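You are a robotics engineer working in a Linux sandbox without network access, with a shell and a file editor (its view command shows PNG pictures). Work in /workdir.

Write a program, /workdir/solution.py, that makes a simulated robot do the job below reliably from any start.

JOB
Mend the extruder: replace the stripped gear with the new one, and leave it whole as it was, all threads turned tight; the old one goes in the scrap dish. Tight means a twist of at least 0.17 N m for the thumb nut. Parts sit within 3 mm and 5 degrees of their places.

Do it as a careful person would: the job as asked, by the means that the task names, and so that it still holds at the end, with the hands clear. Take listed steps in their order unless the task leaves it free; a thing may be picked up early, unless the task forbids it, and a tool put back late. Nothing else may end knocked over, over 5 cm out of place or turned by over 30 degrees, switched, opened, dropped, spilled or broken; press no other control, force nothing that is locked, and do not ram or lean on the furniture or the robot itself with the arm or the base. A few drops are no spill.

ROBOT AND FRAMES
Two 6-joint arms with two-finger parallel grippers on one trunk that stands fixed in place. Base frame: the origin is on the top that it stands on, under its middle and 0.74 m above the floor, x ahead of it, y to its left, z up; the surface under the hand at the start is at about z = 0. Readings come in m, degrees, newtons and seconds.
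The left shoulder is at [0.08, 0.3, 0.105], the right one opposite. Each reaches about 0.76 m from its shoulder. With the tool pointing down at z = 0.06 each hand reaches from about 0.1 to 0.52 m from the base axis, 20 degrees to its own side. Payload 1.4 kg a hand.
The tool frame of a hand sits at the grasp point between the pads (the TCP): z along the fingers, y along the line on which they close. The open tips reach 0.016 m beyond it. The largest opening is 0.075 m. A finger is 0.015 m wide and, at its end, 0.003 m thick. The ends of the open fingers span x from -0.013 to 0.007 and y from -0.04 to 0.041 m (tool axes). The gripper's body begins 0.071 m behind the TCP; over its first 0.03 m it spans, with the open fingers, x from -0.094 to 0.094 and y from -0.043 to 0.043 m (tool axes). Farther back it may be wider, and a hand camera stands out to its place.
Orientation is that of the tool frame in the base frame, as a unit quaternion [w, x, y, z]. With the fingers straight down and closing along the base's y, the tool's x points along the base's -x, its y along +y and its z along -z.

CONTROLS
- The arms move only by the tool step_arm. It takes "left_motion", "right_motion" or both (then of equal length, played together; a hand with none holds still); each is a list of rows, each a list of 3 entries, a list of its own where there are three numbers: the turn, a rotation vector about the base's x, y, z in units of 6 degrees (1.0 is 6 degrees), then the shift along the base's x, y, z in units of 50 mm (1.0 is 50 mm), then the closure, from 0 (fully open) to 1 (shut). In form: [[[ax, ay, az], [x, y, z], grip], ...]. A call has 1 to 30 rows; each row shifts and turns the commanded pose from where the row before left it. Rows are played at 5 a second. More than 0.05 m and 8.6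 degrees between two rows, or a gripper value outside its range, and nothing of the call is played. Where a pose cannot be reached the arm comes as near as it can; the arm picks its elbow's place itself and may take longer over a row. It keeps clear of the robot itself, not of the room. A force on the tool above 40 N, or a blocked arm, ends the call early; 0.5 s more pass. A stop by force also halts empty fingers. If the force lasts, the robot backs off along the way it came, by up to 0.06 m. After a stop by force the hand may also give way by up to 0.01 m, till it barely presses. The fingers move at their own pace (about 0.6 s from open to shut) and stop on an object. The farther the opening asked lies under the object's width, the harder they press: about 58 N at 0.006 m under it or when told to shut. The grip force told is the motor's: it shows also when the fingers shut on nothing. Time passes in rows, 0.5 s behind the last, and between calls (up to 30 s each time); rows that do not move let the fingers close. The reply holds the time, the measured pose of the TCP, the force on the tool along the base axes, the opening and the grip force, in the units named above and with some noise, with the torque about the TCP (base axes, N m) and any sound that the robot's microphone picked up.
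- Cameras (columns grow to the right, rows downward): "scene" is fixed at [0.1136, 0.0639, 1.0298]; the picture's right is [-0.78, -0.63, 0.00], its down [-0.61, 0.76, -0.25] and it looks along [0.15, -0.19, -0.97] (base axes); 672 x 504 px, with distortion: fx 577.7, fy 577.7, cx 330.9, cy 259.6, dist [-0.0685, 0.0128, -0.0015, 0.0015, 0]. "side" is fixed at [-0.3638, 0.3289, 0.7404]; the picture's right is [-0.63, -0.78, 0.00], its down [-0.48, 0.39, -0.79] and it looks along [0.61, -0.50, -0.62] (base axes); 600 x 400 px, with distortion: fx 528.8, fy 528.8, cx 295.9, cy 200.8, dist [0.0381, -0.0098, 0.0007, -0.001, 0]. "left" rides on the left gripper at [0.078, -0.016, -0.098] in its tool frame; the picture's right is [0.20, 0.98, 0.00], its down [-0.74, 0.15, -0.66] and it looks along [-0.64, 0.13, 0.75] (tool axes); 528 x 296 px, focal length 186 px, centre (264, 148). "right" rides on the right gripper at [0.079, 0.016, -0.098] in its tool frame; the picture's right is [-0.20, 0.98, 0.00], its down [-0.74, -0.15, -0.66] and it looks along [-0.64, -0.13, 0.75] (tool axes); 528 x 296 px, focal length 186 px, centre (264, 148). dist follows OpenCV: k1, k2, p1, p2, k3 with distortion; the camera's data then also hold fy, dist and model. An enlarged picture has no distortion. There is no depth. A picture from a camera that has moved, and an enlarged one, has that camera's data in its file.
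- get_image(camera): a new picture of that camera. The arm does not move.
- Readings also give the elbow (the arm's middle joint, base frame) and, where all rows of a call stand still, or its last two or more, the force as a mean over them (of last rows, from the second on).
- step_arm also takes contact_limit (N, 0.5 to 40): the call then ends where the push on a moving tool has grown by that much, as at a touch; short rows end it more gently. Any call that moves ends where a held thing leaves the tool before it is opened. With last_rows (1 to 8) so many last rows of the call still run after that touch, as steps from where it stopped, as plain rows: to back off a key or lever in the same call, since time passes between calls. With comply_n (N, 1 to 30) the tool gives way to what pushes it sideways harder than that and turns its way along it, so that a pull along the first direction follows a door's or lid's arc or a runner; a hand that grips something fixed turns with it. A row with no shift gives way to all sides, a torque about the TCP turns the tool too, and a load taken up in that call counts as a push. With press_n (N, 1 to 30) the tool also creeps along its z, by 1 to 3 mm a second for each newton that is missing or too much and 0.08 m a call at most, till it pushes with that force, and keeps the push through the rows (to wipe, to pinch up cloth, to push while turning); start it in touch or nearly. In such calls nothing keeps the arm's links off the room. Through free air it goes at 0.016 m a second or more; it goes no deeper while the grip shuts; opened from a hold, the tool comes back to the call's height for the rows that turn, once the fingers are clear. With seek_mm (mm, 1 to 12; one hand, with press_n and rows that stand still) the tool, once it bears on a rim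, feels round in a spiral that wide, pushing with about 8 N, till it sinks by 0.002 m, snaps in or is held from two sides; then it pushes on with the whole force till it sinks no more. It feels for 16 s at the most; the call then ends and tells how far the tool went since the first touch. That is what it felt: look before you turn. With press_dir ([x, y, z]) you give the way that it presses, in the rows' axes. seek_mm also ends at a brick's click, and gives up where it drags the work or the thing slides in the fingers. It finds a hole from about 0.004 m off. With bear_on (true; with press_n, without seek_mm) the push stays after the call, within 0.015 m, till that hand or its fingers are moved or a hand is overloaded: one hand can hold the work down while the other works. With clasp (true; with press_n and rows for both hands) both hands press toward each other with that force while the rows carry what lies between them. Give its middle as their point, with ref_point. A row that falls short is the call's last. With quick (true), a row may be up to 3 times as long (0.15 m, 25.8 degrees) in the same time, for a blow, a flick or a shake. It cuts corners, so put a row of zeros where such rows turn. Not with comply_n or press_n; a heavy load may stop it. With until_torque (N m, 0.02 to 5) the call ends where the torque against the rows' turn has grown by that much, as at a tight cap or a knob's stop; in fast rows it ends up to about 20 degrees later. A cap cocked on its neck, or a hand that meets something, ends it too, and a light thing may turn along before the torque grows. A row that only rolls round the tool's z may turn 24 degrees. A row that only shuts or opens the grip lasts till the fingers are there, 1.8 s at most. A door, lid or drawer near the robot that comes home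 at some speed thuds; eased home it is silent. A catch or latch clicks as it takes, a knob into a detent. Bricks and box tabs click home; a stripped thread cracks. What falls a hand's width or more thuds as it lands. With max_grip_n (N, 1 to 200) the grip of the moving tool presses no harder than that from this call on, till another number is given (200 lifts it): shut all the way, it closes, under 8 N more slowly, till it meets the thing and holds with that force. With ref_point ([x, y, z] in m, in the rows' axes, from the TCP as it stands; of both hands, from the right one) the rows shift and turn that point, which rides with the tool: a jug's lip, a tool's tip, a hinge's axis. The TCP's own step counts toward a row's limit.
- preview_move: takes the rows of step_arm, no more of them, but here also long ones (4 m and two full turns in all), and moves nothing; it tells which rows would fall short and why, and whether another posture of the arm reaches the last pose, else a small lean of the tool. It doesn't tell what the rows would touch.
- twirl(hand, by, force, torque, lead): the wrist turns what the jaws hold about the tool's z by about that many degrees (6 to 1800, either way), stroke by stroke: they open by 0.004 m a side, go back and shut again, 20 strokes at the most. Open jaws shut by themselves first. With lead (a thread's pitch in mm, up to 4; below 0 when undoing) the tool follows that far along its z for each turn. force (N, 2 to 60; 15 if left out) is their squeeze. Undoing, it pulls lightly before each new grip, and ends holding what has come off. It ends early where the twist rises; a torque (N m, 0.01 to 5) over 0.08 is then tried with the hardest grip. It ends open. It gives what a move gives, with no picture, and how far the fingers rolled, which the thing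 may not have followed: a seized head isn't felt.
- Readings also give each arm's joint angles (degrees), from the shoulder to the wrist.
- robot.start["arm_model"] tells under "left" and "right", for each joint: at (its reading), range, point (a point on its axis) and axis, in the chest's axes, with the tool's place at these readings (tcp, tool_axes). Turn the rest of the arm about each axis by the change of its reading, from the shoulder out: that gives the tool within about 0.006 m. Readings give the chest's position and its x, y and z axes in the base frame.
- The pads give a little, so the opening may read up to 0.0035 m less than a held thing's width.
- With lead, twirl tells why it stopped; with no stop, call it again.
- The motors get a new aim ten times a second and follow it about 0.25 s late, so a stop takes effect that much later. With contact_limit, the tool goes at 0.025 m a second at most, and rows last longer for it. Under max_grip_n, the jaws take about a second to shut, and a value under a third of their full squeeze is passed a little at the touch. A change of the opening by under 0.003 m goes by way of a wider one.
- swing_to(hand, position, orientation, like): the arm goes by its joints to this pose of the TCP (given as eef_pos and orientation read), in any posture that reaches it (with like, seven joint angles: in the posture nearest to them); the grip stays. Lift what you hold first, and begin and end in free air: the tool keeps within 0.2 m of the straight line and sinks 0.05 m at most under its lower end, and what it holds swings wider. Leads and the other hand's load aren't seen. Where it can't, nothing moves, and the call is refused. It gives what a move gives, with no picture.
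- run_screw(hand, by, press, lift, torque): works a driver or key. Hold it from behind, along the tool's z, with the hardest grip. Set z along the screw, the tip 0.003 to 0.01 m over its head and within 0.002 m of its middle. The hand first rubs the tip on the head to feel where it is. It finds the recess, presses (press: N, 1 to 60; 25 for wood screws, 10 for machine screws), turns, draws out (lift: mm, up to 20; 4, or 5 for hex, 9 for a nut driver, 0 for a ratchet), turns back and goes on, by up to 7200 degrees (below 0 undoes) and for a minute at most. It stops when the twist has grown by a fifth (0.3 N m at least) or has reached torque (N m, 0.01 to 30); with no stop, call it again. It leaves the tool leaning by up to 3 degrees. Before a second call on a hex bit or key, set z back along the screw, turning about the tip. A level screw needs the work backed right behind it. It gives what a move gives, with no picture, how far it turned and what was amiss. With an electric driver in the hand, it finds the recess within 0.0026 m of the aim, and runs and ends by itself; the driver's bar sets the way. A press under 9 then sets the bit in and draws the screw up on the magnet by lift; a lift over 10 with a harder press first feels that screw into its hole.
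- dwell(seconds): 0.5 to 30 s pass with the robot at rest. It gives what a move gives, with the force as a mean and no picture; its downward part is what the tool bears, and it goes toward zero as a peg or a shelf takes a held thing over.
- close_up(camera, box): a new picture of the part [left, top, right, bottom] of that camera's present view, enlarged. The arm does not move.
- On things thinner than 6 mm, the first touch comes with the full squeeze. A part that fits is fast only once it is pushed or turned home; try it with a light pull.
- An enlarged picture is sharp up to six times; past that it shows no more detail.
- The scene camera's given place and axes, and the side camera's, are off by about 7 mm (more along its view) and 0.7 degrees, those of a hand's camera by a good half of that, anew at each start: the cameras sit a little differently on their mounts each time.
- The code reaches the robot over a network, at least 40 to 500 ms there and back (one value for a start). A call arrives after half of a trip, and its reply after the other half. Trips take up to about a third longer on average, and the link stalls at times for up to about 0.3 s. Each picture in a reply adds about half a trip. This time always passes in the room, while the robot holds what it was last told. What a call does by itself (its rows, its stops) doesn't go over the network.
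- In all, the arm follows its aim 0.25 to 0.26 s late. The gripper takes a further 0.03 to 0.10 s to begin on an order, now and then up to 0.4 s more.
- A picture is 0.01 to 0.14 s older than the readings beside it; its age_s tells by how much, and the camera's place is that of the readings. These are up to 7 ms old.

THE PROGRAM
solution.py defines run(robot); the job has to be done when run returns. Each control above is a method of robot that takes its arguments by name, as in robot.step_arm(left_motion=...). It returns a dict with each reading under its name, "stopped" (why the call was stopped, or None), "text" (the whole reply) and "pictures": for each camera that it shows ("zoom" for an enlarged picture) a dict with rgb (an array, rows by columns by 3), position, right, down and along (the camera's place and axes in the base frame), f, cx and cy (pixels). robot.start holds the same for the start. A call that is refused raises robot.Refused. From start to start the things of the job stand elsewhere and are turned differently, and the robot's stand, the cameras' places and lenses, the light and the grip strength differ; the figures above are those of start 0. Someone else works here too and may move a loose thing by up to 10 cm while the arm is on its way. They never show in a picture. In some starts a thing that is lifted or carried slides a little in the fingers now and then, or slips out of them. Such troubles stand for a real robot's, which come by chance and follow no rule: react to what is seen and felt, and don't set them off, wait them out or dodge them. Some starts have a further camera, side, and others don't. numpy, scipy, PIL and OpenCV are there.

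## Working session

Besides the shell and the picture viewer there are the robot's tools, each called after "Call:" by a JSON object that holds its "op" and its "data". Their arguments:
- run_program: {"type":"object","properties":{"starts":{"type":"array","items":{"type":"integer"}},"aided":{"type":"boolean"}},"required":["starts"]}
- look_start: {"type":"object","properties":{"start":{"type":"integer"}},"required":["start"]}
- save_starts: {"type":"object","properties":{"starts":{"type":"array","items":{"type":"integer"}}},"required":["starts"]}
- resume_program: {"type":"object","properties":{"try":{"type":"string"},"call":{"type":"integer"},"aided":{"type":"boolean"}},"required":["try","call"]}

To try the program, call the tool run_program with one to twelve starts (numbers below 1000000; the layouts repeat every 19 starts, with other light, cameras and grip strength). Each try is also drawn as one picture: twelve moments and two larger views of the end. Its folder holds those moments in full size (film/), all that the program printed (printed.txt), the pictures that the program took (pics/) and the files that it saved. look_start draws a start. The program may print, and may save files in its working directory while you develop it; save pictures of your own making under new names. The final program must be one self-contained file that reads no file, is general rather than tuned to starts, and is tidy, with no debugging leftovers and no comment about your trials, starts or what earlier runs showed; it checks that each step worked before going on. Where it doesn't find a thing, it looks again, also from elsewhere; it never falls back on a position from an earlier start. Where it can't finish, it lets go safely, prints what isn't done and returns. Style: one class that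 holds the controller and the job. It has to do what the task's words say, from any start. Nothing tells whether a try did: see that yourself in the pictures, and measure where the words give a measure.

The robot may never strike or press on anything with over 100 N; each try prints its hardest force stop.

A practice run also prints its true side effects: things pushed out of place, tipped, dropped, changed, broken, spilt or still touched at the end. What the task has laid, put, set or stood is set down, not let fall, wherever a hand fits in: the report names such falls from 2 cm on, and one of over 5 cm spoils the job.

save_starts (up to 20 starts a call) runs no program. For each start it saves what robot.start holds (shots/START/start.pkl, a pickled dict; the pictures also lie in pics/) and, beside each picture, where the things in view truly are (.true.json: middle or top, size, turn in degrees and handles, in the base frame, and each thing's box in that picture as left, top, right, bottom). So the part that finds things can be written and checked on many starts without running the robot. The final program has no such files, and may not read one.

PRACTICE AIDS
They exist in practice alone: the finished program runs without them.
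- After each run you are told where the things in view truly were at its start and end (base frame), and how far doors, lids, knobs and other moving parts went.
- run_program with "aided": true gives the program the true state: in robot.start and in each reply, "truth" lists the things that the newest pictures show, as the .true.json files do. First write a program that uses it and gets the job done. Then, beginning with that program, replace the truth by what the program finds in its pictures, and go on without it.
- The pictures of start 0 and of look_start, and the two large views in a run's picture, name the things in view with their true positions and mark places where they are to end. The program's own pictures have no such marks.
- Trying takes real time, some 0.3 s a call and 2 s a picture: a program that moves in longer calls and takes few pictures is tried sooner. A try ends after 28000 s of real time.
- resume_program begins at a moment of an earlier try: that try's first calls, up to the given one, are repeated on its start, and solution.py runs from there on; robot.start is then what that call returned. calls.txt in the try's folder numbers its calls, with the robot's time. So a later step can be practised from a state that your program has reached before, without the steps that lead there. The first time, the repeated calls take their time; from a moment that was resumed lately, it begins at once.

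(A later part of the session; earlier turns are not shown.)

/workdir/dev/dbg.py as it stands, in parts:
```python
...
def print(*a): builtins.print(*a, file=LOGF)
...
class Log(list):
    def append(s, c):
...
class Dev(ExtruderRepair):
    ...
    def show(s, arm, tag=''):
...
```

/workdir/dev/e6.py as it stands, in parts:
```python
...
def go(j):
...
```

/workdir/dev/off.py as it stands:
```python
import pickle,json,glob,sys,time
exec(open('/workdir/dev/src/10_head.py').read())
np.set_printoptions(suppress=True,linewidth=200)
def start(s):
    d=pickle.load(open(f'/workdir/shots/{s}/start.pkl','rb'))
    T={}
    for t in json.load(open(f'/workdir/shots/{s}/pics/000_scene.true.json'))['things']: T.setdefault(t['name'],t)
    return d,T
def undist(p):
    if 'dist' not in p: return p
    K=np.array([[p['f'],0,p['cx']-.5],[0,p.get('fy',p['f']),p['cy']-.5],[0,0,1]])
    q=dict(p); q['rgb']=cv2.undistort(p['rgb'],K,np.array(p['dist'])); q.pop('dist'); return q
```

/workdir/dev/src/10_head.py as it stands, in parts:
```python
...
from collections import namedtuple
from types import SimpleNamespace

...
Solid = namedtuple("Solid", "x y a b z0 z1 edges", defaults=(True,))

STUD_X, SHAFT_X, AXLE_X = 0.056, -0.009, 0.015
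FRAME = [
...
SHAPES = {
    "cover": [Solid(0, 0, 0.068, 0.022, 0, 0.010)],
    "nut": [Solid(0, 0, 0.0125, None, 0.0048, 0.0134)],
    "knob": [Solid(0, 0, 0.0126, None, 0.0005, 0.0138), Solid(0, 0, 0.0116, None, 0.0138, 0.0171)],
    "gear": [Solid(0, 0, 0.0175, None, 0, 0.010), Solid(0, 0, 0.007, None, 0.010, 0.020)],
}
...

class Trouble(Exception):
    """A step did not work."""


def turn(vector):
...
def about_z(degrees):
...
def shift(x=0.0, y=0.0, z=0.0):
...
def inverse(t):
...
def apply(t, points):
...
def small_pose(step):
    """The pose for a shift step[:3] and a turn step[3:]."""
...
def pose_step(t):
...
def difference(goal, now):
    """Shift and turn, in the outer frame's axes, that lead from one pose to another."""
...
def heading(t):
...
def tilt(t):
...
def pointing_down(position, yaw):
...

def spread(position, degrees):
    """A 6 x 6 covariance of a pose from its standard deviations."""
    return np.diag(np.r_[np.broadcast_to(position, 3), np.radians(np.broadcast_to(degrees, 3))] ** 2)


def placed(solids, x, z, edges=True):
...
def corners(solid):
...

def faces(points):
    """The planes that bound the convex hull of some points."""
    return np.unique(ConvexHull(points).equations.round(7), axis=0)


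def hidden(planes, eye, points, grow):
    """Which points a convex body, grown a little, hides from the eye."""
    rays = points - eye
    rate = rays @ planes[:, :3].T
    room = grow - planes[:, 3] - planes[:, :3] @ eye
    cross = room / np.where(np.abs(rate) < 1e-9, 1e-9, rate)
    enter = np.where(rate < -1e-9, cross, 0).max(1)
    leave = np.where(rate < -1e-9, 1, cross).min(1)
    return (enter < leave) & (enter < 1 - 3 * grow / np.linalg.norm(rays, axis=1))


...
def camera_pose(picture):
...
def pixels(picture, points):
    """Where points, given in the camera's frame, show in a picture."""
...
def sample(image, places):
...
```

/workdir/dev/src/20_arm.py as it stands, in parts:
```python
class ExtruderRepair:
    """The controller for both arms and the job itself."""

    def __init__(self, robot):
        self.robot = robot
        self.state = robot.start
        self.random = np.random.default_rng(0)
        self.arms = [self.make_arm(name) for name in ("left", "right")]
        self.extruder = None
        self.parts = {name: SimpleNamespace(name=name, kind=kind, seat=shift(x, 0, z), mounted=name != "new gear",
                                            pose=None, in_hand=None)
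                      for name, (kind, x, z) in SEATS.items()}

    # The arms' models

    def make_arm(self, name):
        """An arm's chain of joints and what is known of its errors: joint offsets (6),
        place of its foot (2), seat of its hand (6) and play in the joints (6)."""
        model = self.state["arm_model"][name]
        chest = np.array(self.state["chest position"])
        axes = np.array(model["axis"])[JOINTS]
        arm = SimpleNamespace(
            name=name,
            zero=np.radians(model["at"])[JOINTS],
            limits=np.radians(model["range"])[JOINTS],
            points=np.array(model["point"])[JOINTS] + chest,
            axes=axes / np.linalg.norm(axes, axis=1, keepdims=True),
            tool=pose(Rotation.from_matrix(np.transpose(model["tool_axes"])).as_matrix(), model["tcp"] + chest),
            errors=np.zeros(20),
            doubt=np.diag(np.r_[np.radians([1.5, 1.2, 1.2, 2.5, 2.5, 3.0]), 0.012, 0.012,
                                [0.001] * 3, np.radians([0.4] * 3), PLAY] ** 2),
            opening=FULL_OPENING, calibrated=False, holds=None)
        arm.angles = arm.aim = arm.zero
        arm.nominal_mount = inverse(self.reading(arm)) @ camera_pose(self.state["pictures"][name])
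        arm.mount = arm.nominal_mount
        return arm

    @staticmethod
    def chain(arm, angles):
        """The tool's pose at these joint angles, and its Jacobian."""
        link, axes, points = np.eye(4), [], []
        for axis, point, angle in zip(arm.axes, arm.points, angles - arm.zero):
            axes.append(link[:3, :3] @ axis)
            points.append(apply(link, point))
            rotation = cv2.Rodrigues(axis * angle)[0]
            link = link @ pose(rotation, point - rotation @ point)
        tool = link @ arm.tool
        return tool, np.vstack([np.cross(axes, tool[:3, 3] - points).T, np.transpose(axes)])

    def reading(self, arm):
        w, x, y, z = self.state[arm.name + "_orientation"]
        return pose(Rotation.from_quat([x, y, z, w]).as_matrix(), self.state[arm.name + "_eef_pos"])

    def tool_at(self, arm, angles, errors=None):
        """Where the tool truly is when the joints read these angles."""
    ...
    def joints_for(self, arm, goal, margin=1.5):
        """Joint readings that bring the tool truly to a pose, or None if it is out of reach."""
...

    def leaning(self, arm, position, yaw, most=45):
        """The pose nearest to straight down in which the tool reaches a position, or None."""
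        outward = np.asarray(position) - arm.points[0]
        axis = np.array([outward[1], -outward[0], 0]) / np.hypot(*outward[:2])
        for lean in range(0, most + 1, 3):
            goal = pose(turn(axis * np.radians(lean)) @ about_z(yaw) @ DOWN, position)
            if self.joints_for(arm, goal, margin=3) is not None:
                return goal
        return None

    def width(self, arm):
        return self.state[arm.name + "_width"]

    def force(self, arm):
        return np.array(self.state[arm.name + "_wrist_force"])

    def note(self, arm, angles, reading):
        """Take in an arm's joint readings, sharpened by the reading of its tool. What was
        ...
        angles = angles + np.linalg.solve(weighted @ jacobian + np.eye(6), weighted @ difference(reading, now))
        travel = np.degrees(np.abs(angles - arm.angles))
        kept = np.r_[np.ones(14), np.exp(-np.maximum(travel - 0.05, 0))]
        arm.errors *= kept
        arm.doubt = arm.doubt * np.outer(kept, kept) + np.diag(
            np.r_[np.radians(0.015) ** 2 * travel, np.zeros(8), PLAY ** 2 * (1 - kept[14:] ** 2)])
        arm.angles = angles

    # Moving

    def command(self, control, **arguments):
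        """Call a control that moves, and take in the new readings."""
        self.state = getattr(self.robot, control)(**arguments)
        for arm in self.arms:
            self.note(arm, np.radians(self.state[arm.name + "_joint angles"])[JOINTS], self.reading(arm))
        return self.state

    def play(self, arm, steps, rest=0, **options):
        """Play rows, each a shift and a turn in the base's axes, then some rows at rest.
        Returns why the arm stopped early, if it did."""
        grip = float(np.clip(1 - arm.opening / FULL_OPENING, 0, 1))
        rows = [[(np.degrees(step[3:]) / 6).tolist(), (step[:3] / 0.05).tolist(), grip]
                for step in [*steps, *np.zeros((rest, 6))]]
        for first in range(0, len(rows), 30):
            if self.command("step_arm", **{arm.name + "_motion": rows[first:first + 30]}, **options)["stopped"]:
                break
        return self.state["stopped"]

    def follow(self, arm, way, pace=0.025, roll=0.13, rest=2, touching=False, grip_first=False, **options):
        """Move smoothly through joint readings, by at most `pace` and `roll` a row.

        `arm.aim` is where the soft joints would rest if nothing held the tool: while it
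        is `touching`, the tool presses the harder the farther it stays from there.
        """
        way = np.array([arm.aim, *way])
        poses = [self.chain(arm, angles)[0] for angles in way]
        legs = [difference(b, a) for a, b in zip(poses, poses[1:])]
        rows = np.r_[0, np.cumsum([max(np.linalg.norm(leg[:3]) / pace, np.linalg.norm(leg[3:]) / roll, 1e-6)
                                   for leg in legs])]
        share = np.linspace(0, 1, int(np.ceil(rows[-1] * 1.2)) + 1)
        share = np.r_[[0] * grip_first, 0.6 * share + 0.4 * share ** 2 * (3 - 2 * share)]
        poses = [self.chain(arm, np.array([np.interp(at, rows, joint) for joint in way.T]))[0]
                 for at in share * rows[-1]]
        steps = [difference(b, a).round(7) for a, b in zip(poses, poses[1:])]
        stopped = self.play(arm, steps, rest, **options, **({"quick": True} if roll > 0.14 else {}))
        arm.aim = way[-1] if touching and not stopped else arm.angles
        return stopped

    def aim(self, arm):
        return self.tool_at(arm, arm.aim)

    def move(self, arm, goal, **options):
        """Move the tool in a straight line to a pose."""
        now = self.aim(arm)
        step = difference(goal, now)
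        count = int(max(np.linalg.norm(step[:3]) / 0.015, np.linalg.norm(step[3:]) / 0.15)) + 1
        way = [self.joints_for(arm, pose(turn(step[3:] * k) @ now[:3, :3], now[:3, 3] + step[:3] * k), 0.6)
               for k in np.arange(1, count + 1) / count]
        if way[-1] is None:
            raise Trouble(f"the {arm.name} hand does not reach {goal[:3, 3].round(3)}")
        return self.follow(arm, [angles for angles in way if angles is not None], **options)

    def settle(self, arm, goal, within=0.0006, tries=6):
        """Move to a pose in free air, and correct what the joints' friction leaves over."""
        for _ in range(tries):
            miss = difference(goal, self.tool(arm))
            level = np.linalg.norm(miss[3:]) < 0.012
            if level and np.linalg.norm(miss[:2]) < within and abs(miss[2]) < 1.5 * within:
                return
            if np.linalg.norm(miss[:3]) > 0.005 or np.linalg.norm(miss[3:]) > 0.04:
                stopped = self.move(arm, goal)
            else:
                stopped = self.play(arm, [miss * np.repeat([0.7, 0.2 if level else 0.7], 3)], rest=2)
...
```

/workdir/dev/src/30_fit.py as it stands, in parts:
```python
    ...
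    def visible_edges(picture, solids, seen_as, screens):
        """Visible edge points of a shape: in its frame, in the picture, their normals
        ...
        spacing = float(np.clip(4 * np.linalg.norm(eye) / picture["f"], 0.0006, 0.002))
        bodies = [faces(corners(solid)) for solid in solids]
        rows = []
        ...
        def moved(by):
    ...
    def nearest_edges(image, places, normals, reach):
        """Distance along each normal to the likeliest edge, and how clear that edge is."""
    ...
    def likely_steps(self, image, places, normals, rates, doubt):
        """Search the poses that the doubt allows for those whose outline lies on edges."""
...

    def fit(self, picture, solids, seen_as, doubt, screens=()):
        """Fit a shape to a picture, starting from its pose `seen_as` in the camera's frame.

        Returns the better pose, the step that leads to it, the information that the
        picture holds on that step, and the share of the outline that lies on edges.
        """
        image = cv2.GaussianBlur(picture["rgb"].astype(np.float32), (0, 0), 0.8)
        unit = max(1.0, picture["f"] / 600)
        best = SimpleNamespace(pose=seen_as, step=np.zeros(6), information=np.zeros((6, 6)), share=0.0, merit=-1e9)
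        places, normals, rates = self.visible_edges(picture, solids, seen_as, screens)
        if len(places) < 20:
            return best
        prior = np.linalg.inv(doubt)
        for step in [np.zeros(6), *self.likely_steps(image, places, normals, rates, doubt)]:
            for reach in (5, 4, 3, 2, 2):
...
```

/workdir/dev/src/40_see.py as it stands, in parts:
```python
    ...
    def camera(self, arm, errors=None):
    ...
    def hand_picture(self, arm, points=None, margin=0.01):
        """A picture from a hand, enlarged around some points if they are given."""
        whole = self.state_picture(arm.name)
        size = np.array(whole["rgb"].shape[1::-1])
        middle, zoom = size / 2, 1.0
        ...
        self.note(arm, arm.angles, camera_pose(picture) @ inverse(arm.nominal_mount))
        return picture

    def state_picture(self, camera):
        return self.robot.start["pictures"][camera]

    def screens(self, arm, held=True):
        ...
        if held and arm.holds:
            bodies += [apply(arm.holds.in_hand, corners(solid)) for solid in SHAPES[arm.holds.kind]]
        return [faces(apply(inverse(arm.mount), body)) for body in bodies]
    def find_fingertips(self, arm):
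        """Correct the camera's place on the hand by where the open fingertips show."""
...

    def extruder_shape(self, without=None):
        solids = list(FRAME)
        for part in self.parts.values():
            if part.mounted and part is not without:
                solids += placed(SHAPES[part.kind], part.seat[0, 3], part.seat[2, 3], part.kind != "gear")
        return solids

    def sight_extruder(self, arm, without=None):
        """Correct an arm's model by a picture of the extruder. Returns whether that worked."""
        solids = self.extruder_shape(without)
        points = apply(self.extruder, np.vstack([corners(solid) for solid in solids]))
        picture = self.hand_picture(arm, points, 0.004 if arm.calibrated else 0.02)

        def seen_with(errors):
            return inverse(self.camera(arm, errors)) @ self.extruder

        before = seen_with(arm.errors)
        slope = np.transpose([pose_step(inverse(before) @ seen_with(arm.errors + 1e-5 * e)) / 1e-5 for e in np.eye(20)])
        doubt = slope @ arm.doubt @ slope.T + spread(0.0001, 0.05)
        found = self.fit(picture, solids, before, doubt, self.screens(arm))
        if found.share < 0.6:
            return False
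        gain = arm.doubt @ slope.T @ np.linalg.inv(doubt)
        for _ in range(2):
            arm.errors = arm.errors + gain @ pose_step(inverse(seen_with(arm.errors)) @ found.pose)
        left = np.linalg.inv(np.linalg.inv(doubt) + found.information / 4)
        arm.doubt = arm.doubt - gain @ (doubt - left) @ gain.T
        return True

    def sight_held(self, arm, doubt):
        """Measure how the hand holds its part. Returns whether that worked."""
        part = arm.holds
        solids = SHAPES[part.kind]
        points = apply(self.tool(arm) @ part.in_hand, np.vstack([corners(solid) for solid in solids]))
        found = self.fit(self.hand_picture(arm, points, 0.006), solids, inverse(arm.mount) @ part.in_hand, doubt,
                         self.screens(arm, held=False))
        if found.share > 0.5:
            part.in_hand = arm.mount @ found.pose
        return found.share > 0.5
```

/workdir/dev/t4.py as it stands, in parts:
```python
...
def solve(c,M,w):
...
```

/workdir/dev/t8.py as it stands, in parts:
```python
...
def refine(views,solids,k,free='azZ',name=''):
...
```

```bash
cd /workdir/dev; cp -r src src_old1; python3 - <<'E'
s=open('src/10_head.py').read()
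a=s.index('STUD_X, SHAFT_X'); b=s.index('class Trouble')
s=s[:a]+'''# A kind of part: its shape standing on z = 0, the height of the grasp point over its foot, its
# width there, and how far over its seat it is when it meets its pin and when it slides no farther.
Kind = namedtuple("Kind", "solids grip width pin stop")
COVER = Kind([Solid(0, 0, 0.068, 0.022, 0, 0.010)], 0.0177, 0.044, 0.025, 0.0)
NUT = Kind([Solid(0, 0, 0.01256, None, 0.0049, 0.0134)], 0.0185, 0.025, 0.011, 0.0043)
KNOB = Kind([Solid(0, 0, 0.01257, None, 0.0007, 0.0136), Solid(0, 0, 0.0115, None, 0.0134, 0.0172)],
            0.018, 0.025, 0.013, 0.0)
GEAR = Kind([Solid(0, 0, 0.0177, None, 0, 0.0085), Solid(0, 0, 0.0077, None, 0.008, 0.0198)],
            0.0265, 0.0155, 0.020, 0.0)

STUD_X, SHAFT_X, AXLE_X = 0.056, -0.009, 0.015
# Each part's kind, its colour, and its seat in the extruder's frame as x and z.
PARTS = {
    "feed knob": (KNOB, "teal", SHAFT_X, 0.094),
    "first thumb nut": (NUT, "warm", -STUD_X, 0.092),
    "second thumb nut": (NUT, "warm", STUD_X, 0.092),
    "cover": (COVER, "warm", 0.0, 0.082),
    "stripped gear": (GEAR, "warm", AXLE_X, 0.059),
    "new gear": (GEAR, "white", AXLE_X, 0.059),
}
# The extruder's foot, deck, motor, legs, fittings, pinion, shaft and studs.
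FRAME = [
    Solid(0, 0, 0.085, 0.035, 0.0039, 0.004),
    Solid(0, 0, 0.0677, 0.022, 0.0507, 0.0557),
    Solid(SHAFT_X, 0, 0.021, 0.021, 0.010, 0.050, False),
    *(Solid(x, 0, 0.005, 0.022, 0.004, 0.050, False) for x in (-0.054, 0.054)),
    Solid(0.012, 0, 0.005, 0.037, 0.042, 0.052, False),
    Solid(SHAFT_X, 0, 0.0075, None, 0.058, 0.067, False),
    Solid(SHAFT_X, 0, 0.0024, None, 0.069, 0.1068),
    *(Solid(x, 0, 0.0024, None, 0.082, 0.1025) for x in (-STUD_X, STUD_X)),
]
# What lies under the cover: its two posts, and the gear's axle and washer.
INSIDE = [
    *(Solid(x, 0, 0.0078, None, 0.0565, 0.0817) for x in (-STUD_X, STUD_X)),
    Solid(AXLE_X, 0, 0.0023, None, 0.059, 0.0785),
    Solid(AXLE_X, 0, 0.007, None, 0.0585, 0.059),
]
DISH, DISH_FLOOR = Solid(0, 0, 0.055, 0.045, 0, 0.025), 0.004
DISH_WALLS = [*(Solid(x, 0, 0.002, 0.045, 0, 0.025) for x in (-0.053, 0.053)),
              *(Solid(0, y, 0.055, 0.002, 0, 0.025) for y in (-0.043, 0.043))]
# The leaflet's easel from the side, as y and z of its foot, top and back, and half its width.
EASEL, EASEL_HALF = np.array([(-0.0965, 0), (0.06, 0.265), (0.0965, 0)]), 0.21
TABLE_GREEN = np.array([0.39, 0.52, 0.42], np.float32)

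PITCH = 0.0008
# The twist to which a nut is turned and the least that is accepted, both with room for the
# wrist's friction over the 0.17 N m that make it tight.
TIGHT, TIGHT_ENOUGH = 0.40, 0.29

# Sections of a finger in tool axes: z, least x, greatest x, thickness.
FINGER = [(0.016, -0.005, 0.0065, 0.003), (-0.006, -0.026, 0.007, 0.008), (-0.032, -0.053, 0.008, 0.021),
          (-0.048, -0.092, 0.008, 0.042), (-0.068, -0.092, 0.008, 0.042)]
FINGERTIP = np.array([0.0058, 0, 0.0155])
# The carriage, wrist, camera stalk and camera as boxes: least x, greatest x, half width, two z.
HAND = [(-0.095, 0.008, 0.05, -0.052, -0.105), (-0.08, -0.012, 0.034, -0.105, -0.22),
        (-0.012, 0.064, 0.018, -0.106, -0.128), (0.064, 0.096, 0.03, -0.086, -0.125)]
FULL_OPENING = 0.075
JOINTS = [0, 1, 3, 4, 5, 6]
# The play in each joint, and all that is unknown of an arm at first (see make_arm).
PLAY = np.radians([0.2, 0.12, 0.12, 0.25, 0.3, 0.3])
FIRST_DOUBT = np.diag(np.r_[np.radians([1.5, 1.2, 1.2, 2.5, 2.5, 3.0]), 0.012, 0.012,
                            [0.001] * 3, np.radians([0.4] * 3), PLAY] ** 2)
DOWN = np.diag([-1.0, 1.0, -1.0])


'''+s[b:]
s=s.replace('''def spread(position''','''def turned(degrees):
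    return pose(about_z(degrees))


def spread(position''')
s=s.replace('''def faces(points):''','''def points_of(solids):
    return np.vstack([corners(solid) for solid in solids])


def skin(first, second, spacing=0.01):
    """Points on the surface of the body between two level rectangles (z, x0, x1, y0, y1)."""
    ends = np.array([first, second])
    sizes = np.ptp(ends[:, 0]), (ends[:, 2] - ends[:, 1]).max(), (ends[:, 4] - ends[:, 3]).max()
    grid = np.stack(np.meshgrid(*(np.linspace(0, 1, int(size / spacing) + 2) for size in sizes)), -1).reshape(-1, 3)
    w, u, v = grid[((grid == 0) | (grid == 1)).any(1)].T
    z, x0, x1, y0, y1 = (ends[0] + w[:, None] * (ends[1] - ends[0])).T
    return np.c_[x0 + u * (x1 - x0), y0 + v * (y1 - y0), z]


def solid_skin(solid):
    sides = -solid.a, solid.a, -(solid.b or solid.a), solid.b or solid.a
    points = skin((solid.z0, *sides), (solid.z1, *sides), 0.008)
    if solid.b is None:
        points[:, :2] *= solid.a / np.maximum(np.hypot(*points[:, :2].T), solid.a)[:, None]
    return points


def faces(points):''')
s=s.replace('''def hidden(planes''','''def gaps(bodies, points):
    """How far each point lies, at least, from the nearest of some convex bodies."""
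    planes = np.vstack(bodies)
    firsts = np.cumsum([0, *map(len, bodies[:-1])])
    return np.maximum.reduceat(points @ planes[:, :3].T + planes[:, 3], firsts, axis=1).min(1)


def hidden(planes''')
s=s.rstrip()+'''


def colours(picture):
    """Masks of the colours that tell the things apart, balanced by the table's green."""
    image = cv2.GaussianBlur(picture["rgb"].astype(np.float32) / 255, (0, 0), 0.7)
    red, green, blue = cv2.split(image)
    table = (green > 1.06 * red) & (green > 1.08 * blue) & (green > 0.15) & (red > 0.5 * green)
    if table.mean() > 0.03:
        image *= TABLE_GREEN / np.median(image[table], axis=0)
    hue, strength, light = cv2.split(cv2.cvtColor(image, cv2.COLOR_RGB2HSV))
    masks = {
        "table": (hue > 95) & (hue < 165) & (strength > 0.14) & (strength < 0.5) & (light > 0.12),
        "white": (strength < 0.14) & (light > 0.42),
        "red": ((hue < 10) | (hue > 335)) & (strength > 0.4) & (light > 0.12),
        "warm": (hue >= 10) & (hue < 85) & (strength > 0.38) & (light > 0.1),
        "teal": (hue > 165) & (hue < 210) & (strength > 0.45) & (light > 0.1),
    }
    return {name: mask.astype(np.float32) for name, mask in masks.items()}


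def pattern(solid, hollow=0.0):
    """Points that show a solid's colour in a picture, and points just around it."""
    def ring(grown):
        if solid.b is None:
            rim = corners(solid._replace(a=solid.a + grown))[:12, :2]
        else:
            a, b = solid.a + grown, solid.b + grown
            rim = np.array([(u * a, v * b) for u in np.linspace(-1, 1, 7) for v in np.linspace(-1, 1, 5)
                            if 1 in (abs(u), abs(v))])
        return np.c_[rim, np.full(len(rim), (solid.z0 + solid.z1) / 2)]

    depth = (solid.b or solid.a) - hollow
    return np.vstack([ring(-0.002), ring(-0.6 * depth)]), np.vstack([ring(0.004), ring(0.009)])


def easel_pattern():
    """Points on the leaflet's sheet, and points just past its foot and sides."""
    def sheet(across, up):
        return [(u * EASEL_HALF, *(EASEL[0] + v * (EASEL[1] - EASEL[0]))) for u in across for v in up]

    across = np.linspace(-0.97, 0.97, 9)
    return (np.array(sheet(across, (0.02, 0.1, 0.3, 0.6, 0.9))),
            np.array(sheet(across, (-0.02, -0.07)) + sheet((-1.12, -1.04, 1.04, 1.12), (0.05, 0.15, 0.3))))


'''
open('src/10_head.py','w').write(s+'\n')
E
python3 - <<'E'
s=open('/workdir/dev/src/10_head.py').read().rstrip()+'\n\n\n'
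open('/workdir/dev/src/10_head.py','w').write(s)
s=open('/workdir/dev/src/20_arm.py').read()
a=s.index('    def __init__'); b=s.index("    # The arms' models")
s=s[:a]+'''    def __init__(self, robot):
        self.robot = robot
        self.state = robot.start
        self.random = np.random.default_rng(0)
        self.arms = [self.make_arm(name) for name in ("left", "right")]
        self.finger_skin = np.vstack([skin((*a[:3], 0, a[3]), (*b[:3], 0, b[3])) for a, b in zip(FINGER, FINGER[1:])])
        self.hand_skin = np.vstack([skin((z0, x0, x1, -y, y), (z1, x0, x1, -y, y), 0.012)
                                    for x0, x1, y, z0, z1 in HAND])
        # A part is mounted (`raised` over its seat), held (`in_hand`), lying (`pose`) or else lost.
        self.parts = [SimpleNamespace(name=name, kind=kind, colour=colour, seat=shift(x, 0, z), raised=0.0,
                                      mounted=name != "new gear", in_hand=None, pose=None, solids=kind.solids,
                                      pattern=pattern(kind.solids[0], 0.008 if kind is GEAR else 0))
                      for name, (kind, colour, x, z) in PARTS.items()]
        self.knob, *self.nuts, self.cover, self.old_gear, self.new_gear = self.parts
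        self.dish = SimpleNamespace(name="scrap dish", kind=None, colour="red", pose=None, solids=DISH_WALLS,
                                    pattern=pattern(DISH))
        self.extruder = self.easel = self.overview = self.worker = None

'''+s[b:]
s=s.replace('''            errors=np.zeros(20),
            doubt=np.diag(np.r_[np.radians([1.5, 1.2, 1.2, 2.5, 2.5, 3.0]), 0.012, 0.012,
                                [0.001] * 3, np.radians([0.4] * 3), PLAY] ** 2),
            opening=FULL_OPENING, calibrated=False, holds=None)''','''            errors=np.zeros(20), doubt=FIRST_DOUBT, lens=self.state["pictures"][name],
            opening=FULL_OPENING, calibrated=False, resting=False, holds=None)''')
s=s.replace('''camera_pose(self.state["pictures"][name])
        arm.mount = arm.nominal_mount
''','''camera_pose(arm.lens)
        arm.mount = arm.nominal_mount
        outward = 15 * np.sign(arm.points[0, 1])
        arm.rest = pointing_down(np.r_[arm.points[0, :2], 0.16] + about_z(outward) @ [0.21, 0, 0], outward)
''')
s=s.replace('''    def width(self, arm):''','''    @staticmethod
    def bearing(arm, position):
        """The direction in which a position lies from an arm's foot."""
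        return np.degrees(np.arctan2(*(position[:2] - arm.points[0, :2])[::-1]))

    def other(self, arm):
        return self.arms[arm is self.arms[0]]

    def width(self, arm):''')
a=s.index("    def leaning("); b=s.index("    @staticmethod\n    def bearing")
s=s[:a]+'''    def leaning(self, arm, goal, most=36):
        """A pose, leaned outward as little as it takes to reach it, or None."""
        outward = goal[:3, 3] - arm.points[0]
        axis = np.array([outward[1], -outward[0], 0]) / np.hypot(*outward[:2])
        for lean in range(0, most + 1, 4):
            leaned = pose(turn(axis * np.radians(lean)) @ goal[:3, :3], goal[:3, 3])
            if self.joints_for(arm, leaned, margin=3) is not None:
                return leaned
        return None

'''+s[b:]
s=s.replace('''    def force(self, arm):
        return np.array(self.state[arm.name + "_wrist_force"])
''','''    def push(self, arm):
        """The upward force on the tool."""
        return self.state.get(arm.name + "_mean force", self.state[arm.name + "_wrist_force"])[2]

    def twist(self, arm):
        return self.state[arm.name + "_ft_torque"][2]
''')
a=s.index("    # Moving")
s=s[:a]+'''    # Moving

    def play(self, arm, steps, rest=0, **options):
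        """Play rows, each a shift and a turn in the base's axes, then some rows at rest.
        Returns whether a torque limit ended them; any other stop is a trouble."""
        grip = float(np.clip(1 - arm.opening / FULL_OPENING, 0, 1))
        rows = [[(np.degrees(step[3:]) / 6).tolist(), (step[:3] / 0.05).tolist(), grip]
                for step in [*steps, *np.zeros((rest, 6))]]
        arm.resting = False
        for first in range(0, len(rows), 30):
            self.state = self.robot.step_arm(**{arm.name + "_motion": rows[first:first + 30]}, **options)
            for each in self.arms:
                self.note(each, np.radians(self.state[each.name + "_joint angles"])[JOINTS], self.reading(each))
            stopped = self.state["stopped"]
            if stopped:
                arm.aim = arm.angles
            if arm.holds and self.width(arm) < arm.holds.kind.width / 2:
                part, arm.holds = arm.holds, None
                raise Trouble(f"the {part.name} slipped out of the fingers")
            if stopped and "until_torque" in options and "torque" in stopped:
                return True
            if stopped:
                raise Trouble(f"the {arm.name} hand was {stopped}")
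        return False

    def follow(self, arm, way, pace=0.025, roll=0.13, rest=2, touching=False, grip_first=False, **options):
        """Move smoothly through joint readings, by at most `pace` and `roll` a row.

        `arm.aim` is where the soft joints would rest if nothing held the tool: while it
        is `touching`, the tool presses the harder the farther it stays from there.
        """
        way = np.array([arm.aim, *way])
        poses = [self.chain(arm, angles)[0] for angles in way]
        legs = [difference(b, a) for a, b in zip(poses, poses[1:])]
        turns = [max(np.linalg.norm(leg[3:]), np.abs(change).max()) for leg, change in zip(legs, np.diff(way, axis=0))]
        rows = np.r_[0, np.cumsum([max(np.linalg.norm(leg[:3]) / pace, angle / roll, 1e-6)
                                   for leg, angle in zip(legs, turns)])]
        share = np.linspace(0, 1, int(np.ceil(rows[-1] * 1.2)) + 1)
        share = np.r_[[0] * grip_first, 0.6 * share + 0.4 * share ** 2 * (3 - 2 * share)]
        poses = [self.chain(arm, np.array([np.interp(at, rows, joint) for joint in way.T]))[0]
                 for at in share * rows[-1]]
        steps = [difference(b, a).round(7) for a, b in zip(poses, poses[1:])]
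        if max(np.linalg.norm(step[3:]) for step in steps) > 0.148:
            options["quick"] = True
        stopped = self.play(arm, steps, rest, **options)
        arm.aim = way[-1] if touching and not stopped else arm.angles
        return stopped

    def aim(self, arm):
        return self.tool_at(arm, arm.aim)

    def move(self, arm, goal, **options):
        """Move the tool in a straight line to a pose."""
        now = self.aim(arm)
        step = difference(goal, now)
        count = int(max(np.linalg.norm(step[:3]) / 0.015, np.linalg.norm(step[3:]) / 0.15)) + 1
        way = [self.joints_for(arm, pose(turn(step[3:] * k) @ now[:3, :3], now[:3, 3] + step[:3] * k), 0.5)
               for k in np.arange(1, count + 1) / count]
        if way[-1] is None:
            raise Trouble(f"the {arm.name} hand does not reach {goal[:3, 3].round(3)}")
        return self.follow(arm, [angles for angles in way if angles is not None], **options)

    def settle(self, arm, goal, within=0.0006):
        """Move to a pose in free air, and correct what the joints' friction leaves over."""
        for _ in range(7):
            miss = difference(goal, self.tool(arm))
            level = np.linalg.norm(miss[3:]) < 0.012
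            if level and np.linalg.norm(miss[:2]) < within and abs(miss[2]) < 1.5 * within:
                return
            if np.linalg.norm(miss[:3]) > 0.005 or np.linalg.norm(miss[3:]) > 0.04:
                self.move(arm, goal, pace=0.012)
            else:
                self.play(arm, [miss * np.repeat([0.7, 0.2 if level else 0.7], 3)], rest=2)
                arm.aim = arm.angles
            if self.push(arm) > 22:
                raise Trouble(f"the {arm.name} hand has met something")
        if np.linalg.norm(difference(goal, self.tool(arm))[:3]) > within + 0.003:
            raise Trouble(f"the {arm.name} hand does not get to {goal[:3, 3].round(3)}")

    def set_opening(self, arm, opening, rest=1):
        arm.opening = opening
        self.play(arm, [], rest)

    def lower(self, arm, depth, force=4.0, step=0.002):
        """Go down in short steps until the tool bears on something. Returns whether it does."""
        free = self.push(arm)
        for count in range(int(np.ceil(depth / step))):
            self.move(arm, shift(z=-step) @ self.aim(arm), touching=True)
            if count == 0:
                free = max(free, min(self.push(arm), free + 3))
            elif self.push(arm) - free > force:
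                return True
        return False

    def relax(self, arm):
        """Stop pressing, and stay in place."""
        self.follow(arm, [arm.angles], touching=True)

    def rise(self, arm, height):
        """Go straight up, leaning where the reach ends."""
        goal = shift(z=height) @ self.tool(arm)
        leaned = goal if self.joints_for(arm, goal, 0.5) is not None else self.leaning(arm, goal)
        self.move(arm, goal if leaned is None else leaned, pace=0.01)

'''
open('/workdir/dev/src/20_arm.py','w').write(s)

s=open('/workdir/dev/src/30_fit.py').read()
old=s[s.index("        for step in [np.zeros(6), *self.likely_steps"):]
new='''        for _ in range(2):
            for step in [np.zeros(6), *self.likely_steps(image, places, normals, rates, doubt)]:
                best = max(best, self.refine(picture, image, solids, seen_as, step, doubt, screens),
                           key=lambda found: found.merit)
            if best.share > 0.85:
                break
        return best

'''
s=s.replace(old,new)
s=s.replace('''        unit = max(1.0, picture["f"] / 600)
        best = SimpleNamespace(pose=seen_as, step=np.zeros(6), information=np.zeros((6, 6)), share=0.0, merit=-1e9)
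''','''        best = SimpleNamespace(share=0.0, merit=-np.inf)
''').replace('''        prior = np.linalg.inv(doubt)
        for _ in range(2)''','''        for _ in range(2)''')
s=s.replace('''    def fit(self, picture''','''    def refine(self, picture, image, solids, seen_as, step, doubt, screens):
        """Draw a shape's outline onto the edges near it, beginning a step away from `seen_as`."""
        unit, prior = max(1.0, picture["f"] / 600), np.linalg.inv(doubt)
        for reach in (5, 4, 3, 2, 2):
            places, normals, rates = self.visible_edges(picture, solids, seen_as @ small_pose(step), screens)
            if len(places) < 20:
                return SimpleNamespace(share=0.0, merit=-np.inf)
            distance, clarity = self.nearest_edges(image, places, normals, reach * unit)
            slope = np.einsum("pi,pik->pk", normals, rates)
            change = np.zeros(6)
            for _ in range(5):
                miss = (distance - slope @ change) / unit
                weight = clarity / (1 + (miss / (0.3 * reach)) ** 2) ** 2 / unit ** 2
                information = slope.T @ (slope * weight[:, None])
                change = np.linalg.solve(information + prior, slope.T @ (weight * distance) - prior @ step)
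            step = step + change
        return SimpleNamespace(
            pose=seen_as @ small_pose(step), information=information,
            share=np.mean((np.abs(miss) < 1.2) & (clarity > 0.15)),
            merit=np.mean(np.minimum(1, 2 * clarity) / (1 + miss ** 2)) - 0.002 * step @ prior @ step)

    def fit(self, picture''')
s=s.replace('''        Returns the better pose, the step that leads to it, the information that the
        picture holds on that step, and the share of the outline that lies on edges.''','''        Returns the better pose, the information that the picture holds on it, and the
        share of the outline that lies on edges.''')
s=s.replace("bodies = [faces(corners(solid)) for solid in solids]","bodies = [solid_faces(solid) for solid in solids]")
open('/workdir/dev/src/30_fit.py','w').write(s)
s=open('/workdir/dev/src/10_head.py').read()
s=s.replace('''def gaps(bodies''','''@lru_cache(maxsize=256)
def solid_faces(solid):
    return faces(corners(solid))


def gaps(bodies''').replace("from types import","from functools import lru_cache\nfrom types import")
open('/workdir/dev/src/10_head.py','w').write(s)

s=open('/workdir/dev/src/40_see.py').read()
s=s.replace("whole = self.state_picture(arm.name)\n","whole = arm.lens\n")
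s=s.replace('''        return picture

    def state_picture(self, camera):
        return self.robot.start["pictures"][camera]
''','''        return dict(picture, pose=self.camera(arm))
''')
s=s.replace("for solid in SHAPES[arm.holds.kind]]","for solid in arm.holds.solids]")
s=s[:s.index("    def extruder_shape")]+'''    def extruder_shape(self, without=None):
        """The extruder's solids as it stands now; `without` a part, that one shows no edges."""
        solids = FRAME + placed(INSIDE, 0, 0, not self.cover.mounted)
        for part in self.parts:
            if part.mounted:
                shows = part is not without and not (part.kind is GEAR and self.cover.mounted)
                solids += placed(part.solids, part.seat[0, 3], part.seat[2, 3] + part.raised, shows)
        return solids

    def where(self, part):
        return self.extruder @ shift(z=part.raised) @ part.seat if part.mounted else part.pose

    def sight(self, arm, picture, solids, where, loose, least):
        """Fit a shape whose pose is known to within `loose`, and correct the arm's model by it.
        Returns the shape's pose, or None if less than a share `least` of its outline shows."""
        def seen_with(errors):
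            return inverse(self.camera(arm, errors)) @ where

        errors, before = arm.errors, seen_with(arm.errors)
        slope = np.transpose([pose_step(inverse(before) @ seen_with(errors + 1e-5 * e)) / 1e-5 for e in np.eye(20)])
        doubt = slope @ arm.doubt @ slope.T + loose
        found = self.fit(picture, solids, before, doubt, self.screens(arm))
        if found.share < least:
            return None
        gain = arm.doubt @ slope.T @ np.linalg.inv(doubt)
        for _ in range(2):
            step = pose_step(inverse(seen_with(arm.errors)) @ found.pose)
            arm.errors = errors + gain @ (step + slope @ (arm.errors - errors))
        left = np.linalg.inv(np.linalg.inv(doubt) + found.information / 4)
        arm.doubt = arm.doubt - gain @ (doubt - left) @ gain.T
        return self.camera(arm) @ found.pose

    def sight_extruder(self, arm, without=None):
        """Correct an arm's model by a picture of the extruder."""
        solids = self.extruder_shape(without)
        for more_doubt in (0, 0.02, 0.2):
            arm.doubt = arm.doubt + more_doubt * FIRST_DOUBT
            picture = self.hand_picture(arm, apply(self.extruder, points_of(solids)), 0.004 if arm.calibrated else 0.02)
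            if self.sight(arm, picture, solids, self.extruder, spread(0.0001, 0.05), 0.62) is not None:
                return
        raise Trouble(f"the {arm.name} camera does not make out the extruder")

    def sight_lying(self, arm, part):
        """Measure where a part lies. If it is not about there, it counts as lost."""
        picture = self.hand_picture(arm, apply(part.pose, points_of(part.solids)), 0.012)
        loose = spread([0.004, 0.004, 0.0005], [0.3, 0.3, 3 if part.kind is COVER else 0.1])
        seen = self.sight(arm, picture, part.solids, part.pose, loose, 0.5)
        if seen is None or not self.shows(dict(picture, pose=self.camera(arm)), part, seen):
            part.pose = None
            raise Trouble(f"the {part.name} is not where it was")
        part.pose = pose(about_z(heading(seen)), seen[:3, 3])
        if part.kind is COVER:
            # The hole for the shaft tells the cover's ends apart.
            spots = [[(x + dx, dy, 0.010) for dx in (-0.001, 0.001) for dy in (-0.001, 0.001)]
                     for x in (SHAFT_X, -SHAFT_X, 0)]
            places = pixels(picture, apply(inverse(self.camera(arm)) @ seen, spots))
            hole, mirrored, plain = sample(picture["rgb"].astype(np.float32), places).mean(1)
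            if np.linalg.norm(mirrored - plain) > 2 * np.linalg.norm(hole - plain) + 10:
                part.pose = part.pose @ turned(180)
                raise Trouble("the cover lies the other way round")

    def sight_held(self, arm):
        """Measure how the hand holds its part."""
        part = arm.holds
        for scale in (1, 3):
            points = apply(self.tool(arm) @ part.in_hand, points_of(part.solids))
            doubt = spread([0.002 * scale, 0.0004, 0.002 * scale], [0.4, 2.5 * scale, 0.4])
            found = self.fit(self.hand_picture(arm, points, 0.006 * scale), part.solids,
                             inverse(arm.mount) @ part.in_hand, doubt, self.screens(arm, held=False))
            if found.share > 0.55:
                part.in_hand = arm.mount @ found.pose
                return
        raise Trouble(f"the {part.name} is not made out in the hand")

    def sight_mounted(self, arm, part):
        """Measure how far over its seat a part sits. Returns whether it is upright on its pin."""
        self.sight_extruder(arm, without=part)
        where = self.where(part)
        picture = self.hand_picture(arm, apply(where, points_of(part.solids)), 0.008)
        rest = [solid for solid in self.extruder_shape(part) if solid.edges]
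        screens = self.screens(arm) + [faces(apply(inverse(picture["pose"]) @ self.extruder, corners(solid)))
                                       for solid in rest]
        found = self.fit(picture, part.solids, inverse(picture["pose"]) @ where,
                         spread([0.0005, 0.0005, 0.003], [1.5, 1.5, 0.3]), screens)
        if found.share < 0.5 or not self.shows(picture, part, picture["pose"] @ found.pose):
            return False
        off = inverse(self.extruder @ part.seat) @ picture["pose"] @ found.pose
        part.raised = off[2, 3]
        return np.hypot(*off[:2, 3]) < 0.0025 and tilt(off) < 4

'''
open('/workdir/dev/src/40_see.py','w').write(s)
E
cat > src/45_find.py <<'E'
    # Finding things by their colours

    def scene_picture(self, around=None):
        """The scene camera's picture without distortion, enlarged around a point if one is given."""
        whole = self.robot.start["pictures"]["scene"]
        size = np.array(whole["rgb"].shape[1::-1])
        box = np.r_[0, 0, size]
        if around is not None:
            middle = np.clip(pixels(whole, apply(inverse(camera_pose(whole)), around)), size / 8, size * 7 / 8)
            box = np.r_[middle - size / 8, middle + size / 8]
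        picture = self.robot.close_up(camera="scene", box=box.round().astype(int).tolist())["pictures"]["zoom"]
        return dict(picture, pose=camera_pose(picture))

    def bodies(self, without=None):
        """The corners of the convex bodies that are known to stand on the table."""
        shapes = [(thing.pose, thing.solids) for thing in (self.dish, *self.parts) if thing is not without]
        shapes.append((self.extruder, self.extruder_shape() if without is None else
                       FRAME + INSIDE))
        shapes += [(self.where(part), part.solids) for part in self.parts
                   if part.mounted and without not in (None, part) and self.extruder is not None]
        bodies = [apply(where, corners(solid)) for where, solids in shapes if where is not None for solid in solids]
        if self.easel is not None:
            bodies.append(apply(self.easel, [(x, *side) for x in (-EASEL_HALF, EASEL_HALF) for side in EASEL]))
        return bodies

    @staticmethod
    def shows(picture, part, where):
        """Whether a picture has a part's colour where that part is taken to be."""
        places = pixels(picture, apply(inverse(picture["pose"]) @ where, part.pattern[0]))
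        return sample(colours(picture)[part.colour], places[None]).mean() > 0.3

    def locate(self, picture, mask, ground, inside, around, allowed):
        """Search for the level pose at which a pattern fits a mask best, with `ground` about it.
        `allowed` tells which rows of x, y and heading may be. Returns the pose and its score."""
        rows, columns = np.nonzero(mask > 0.5)
        if len(rows) < 20:
            return None, 0.0
        pick = self.random.integers(len(rows), size=20000)
        rays = np.c_[columns[pick] + 0.5 - picture["cx"], rows[pick] + 0.5 - picture["cy"],
                     np.full(len(pick), picture["f"])] @ picture["pose"][:3, :3].T
        eye, view = picture["pose"][:3, 3], inverse(picture["pose"])
        rays = rays[rays[:, 2] < 0]
        draws = np.c_[eye[:2] + rays[:, :2] * (inside[:, 2].mean() - eye[2]) / rays[:, 2:],
                      self.random.uniform(-np.pi, np.pi, len(rays))]
        draws = draws[allowed(draws)][:5000]
        if not len(draws):
            return None, 0.0
        layers = cv2.copyMakeBorder(cv2.GaussianBlur(np.dstack([mask, ground]), (0, 0), 0.8), 1, 1, 1, 1,
                                    cv2.BORDER_CONSTANT, value=(0.3, 0.3))
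        x, y, z = np.vstack([inside, around]).T
        size = np.abs(inside[:, :2]).max()
        for width in (0.25, 0.12, 0.06, 0.03, 0.015, 0):
            cos, sin = np.cos(draws[:, 2:]), np.sin(draws[:, 2:])
            points = np.stack(np.broadcast_arrays(draws[:, :1] + cos * x - sin * y,
                                                  draws[:, 1:2] + sin * x + cos * y, z), -1)
            seen = sample(layers, pixels(picture, apply(view, points)) + 1)
            colour, (spill, floor) = seen[:, :len(inside), 0].mean(1), seen[:, len(inside):].mean(1).T
            score = colour * (1 - spill) * (0.5 + 0.5 * floor) * allowed(draws)
            best = draws[np.argsort(-score)[:50]]
            draws = np.vstack([best, np.repeat(best, 20, 0) + self.random.normal(0, width, (20 * len(best), 3))
                               * (size, size, 1)])
        return pose(turn([0, 0, best[0, 2]]), (*best[0, :2], 0)), score.max()

    @staticmethod
    def before_robot(draws):
        return (draws[:, 0] > -0.02) & (draws[:, 0] < 0.62) & (np.abs(draws[:, 1]) < 0.6)

    @staticmethod
    def unhidden(picture, mask, bodies):
        """A mask without the places at which some bodies show."""
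        mask = mask.copy()
        for body in bodies:
            seen = apply(inverse(picture["pose"]), body)
            if seen[:, 2].max() > 0.01:
                cv2.fillConvexPoly(mask, cv2.convexHull(np.clip(pixels(picture, seen), -2e4, 2e4).astype(np.int32)), 0)
        return mask

    def find_fixtures(self, picture):
        """Find the leaflet's easel and the extruder in a picture of the scene."""
        def facing_robot(draws):
            distance = np.hypot(*draws[:, :2].T)
            away = (draws[:, 1] * np.cos(draws[:, 2]) - draws[:, 0] * np.sin(draws[:, 2])) / distance
            return (draws[:, 0] > 0.1) & (distance > 0.3) & (distance < 0.8) & (away > 0.35)

        masks = colours(picture)
        paper = np.maximum(masks["white"], 0.7 * (1 - masks["table"]))
        easel, score = self.locate(picture, paper, masks["table"], *easel_pattern(), facing_robot)
        self.easel, self.extruder = easel if score > 0.4 else None, None
        cover = self.unhidden(picture, np.maximum(masks["warm"], masks["teal"]), self.bodies())
        where, score = self.locate(picture, cover, 1 - masks["white"],
                                   *(apply(self.cover.seat, points) for points in self.cover.pattern),
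                                   self.before_robot)
        if score > 0.55:
            self.extruder = where

    def measure_extruder(self):
        """Measure in an enlarged picture which way the extruder stands. Returns whether that worked."""
        picture = self.scene_picture(apply(self.extruder, (0, 0, 0.06)))
        view, teal = inverse(picture["pose"]), colours(picture)["teal"]
        knob = apply(self.knob.seat, self.knob.pattern[0])
        self.extruder = max((self.extruder, self.extruder @ turned(180)),
                            key=lambda where: sample(teal, pixels(picture, apply(view @ where, knob))[None]).mean())
        found = self.fit(picture, self.extruder_shape(), view @ self.extruder,
                         spread([0.003, 0.003, 0.008], [0.7, 0.7, 2]))
        if found.share < 0.5:
            return False
        seen, eye = picture["pose"] @ found.pose, picture["pose"][:3, 3]
        self.extruder = pose(about_z(heading(seen)), eye + (seen[:3, 3] - eye) * eye[2] / (eye[2] - seen[2, 3]))
        return True

    def floor_at(self, position):
        """The height of what a thing stands on there."""
        if self.dish.pose is None:
            return 0.0
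        x, y, _ = np.abs(apply(inverse(self.dish.pose), position))
        return DISH_FLOOR if x < DISH.a and y < DISH.b else 0.0

    def spot(self, picture, thing):
        """Look for a loose thing in a picture, and note where it lies. Returns whether it shows."""
        masks = colours(picture)
        mask = self.unhidden(picture, masks[thing.colour], self.bodies(without=thing))
        before = thing.pose

        def allowed(draws):
            near = True if before is None else np.hypot(*(draws[:, :2] - before[:2, 3]).T) < 0.14
            return self.before_robot(draws) & near

        where, score = self.locate(picture, mask, np.maximum(masks["table"], masks["red"]), *thing.pattern, allowed)
        if score < (0.45 if before is None else 0.6):
            return False
        if thing is not self.dish:
            where = shift(z=self.floor_at(where[:3, 3])) @ where
        if before is not None and before[:3, 0] @ where[:3, 0] < 0:
            where = where @ turned(180)
        if before is None or np.linalg.norm(where[:2, 3] - before[:2, 3]) > 0.008 or (
                thing.kind in (None, COVER) and before[:3, 0] @ where[:3, 0] < 0.99):
            thing.pose = where
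        return True

    def look_round(self):
        """Note which of the things that lie about have been moved."""
        picture = self.scene_picture()
        for thing in (self.dish, *self.parts):
            if thing.pose is not None:
                self.spot(picture, thing)

    def find(self, thing):
        """Look for a thing whose place is not known, from more and more places."""
        for arm in self.arms:
            if not arm.resting and self.spot(self.hand_picture(arm), thing):
                return
        if self.spot(self.scene_picture(), thing):
            return
        for arm in self.arms:
            self.go_to_rest(arm)
        if self.spot(self.scene_picture(), thing):
            return
        for arm in (self.worker, self.other(self.worker)):
            for radius, inward, roll in ((0.22, -25, 0), (0.22, 20, 0), (0.22, 65, 0), (0.3, 75, 60), (0.36, 45, -70),
                                         (0.36, 45, 0), (0.36, 45, 80), (0.3, 15, 70)):
                side = -np.sign(arm.points[0, 1])
                position = np.r_[arm.points[0, :2], 0.16] + about_z(side * inward) @ [radius, 0, 0]
                view = self.leaning(arm, pointing_down(position, side * (inward + roll)))
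                if view is not None and self.clearance(arm, view, self.obstacles(arm)) > 0.025:
                    self.travel(arm, view)
                    if self.spot(self.hand_picture(arm), thing) or self.spot(self.scene_picture(), thing):
                        return
        raise Trouble(f"the {thing.name} is nowhere to be seen")

E
python3 - <<'E'
s=open('/workdir/dev/src/45_find.py').read()
a=s.index("        shapes = [(thing.pose"); b=s.index("        bodies = [apply(where")
s=s[:a]+'''        shapes = [(self.dish.pose, DISH_WALLS)] * (without is not self.dish)
        if self.extruder is not None:
            shapes.append((self.extruder, FRAME + INSIDE))
            shapes += [(self.where(part), part.solids) for part in self.parts if part is not without]
'''+s[b:]
open('/workdir/dev/src/45_find.py','w').write(s)
E
cat > src/50_plan.py <<'E'
    # Keeping clear

    def obstacles(self, arm, without=None):
        """The faces of all that a hand keeps clear of: the things, the trunk, the arms'
        feet and the other hand at rest."""
        robot = [Solid(0, 0, 0.06, None, 0, 0.06), Solid(0, 0, 0.05, None, 0, 1),
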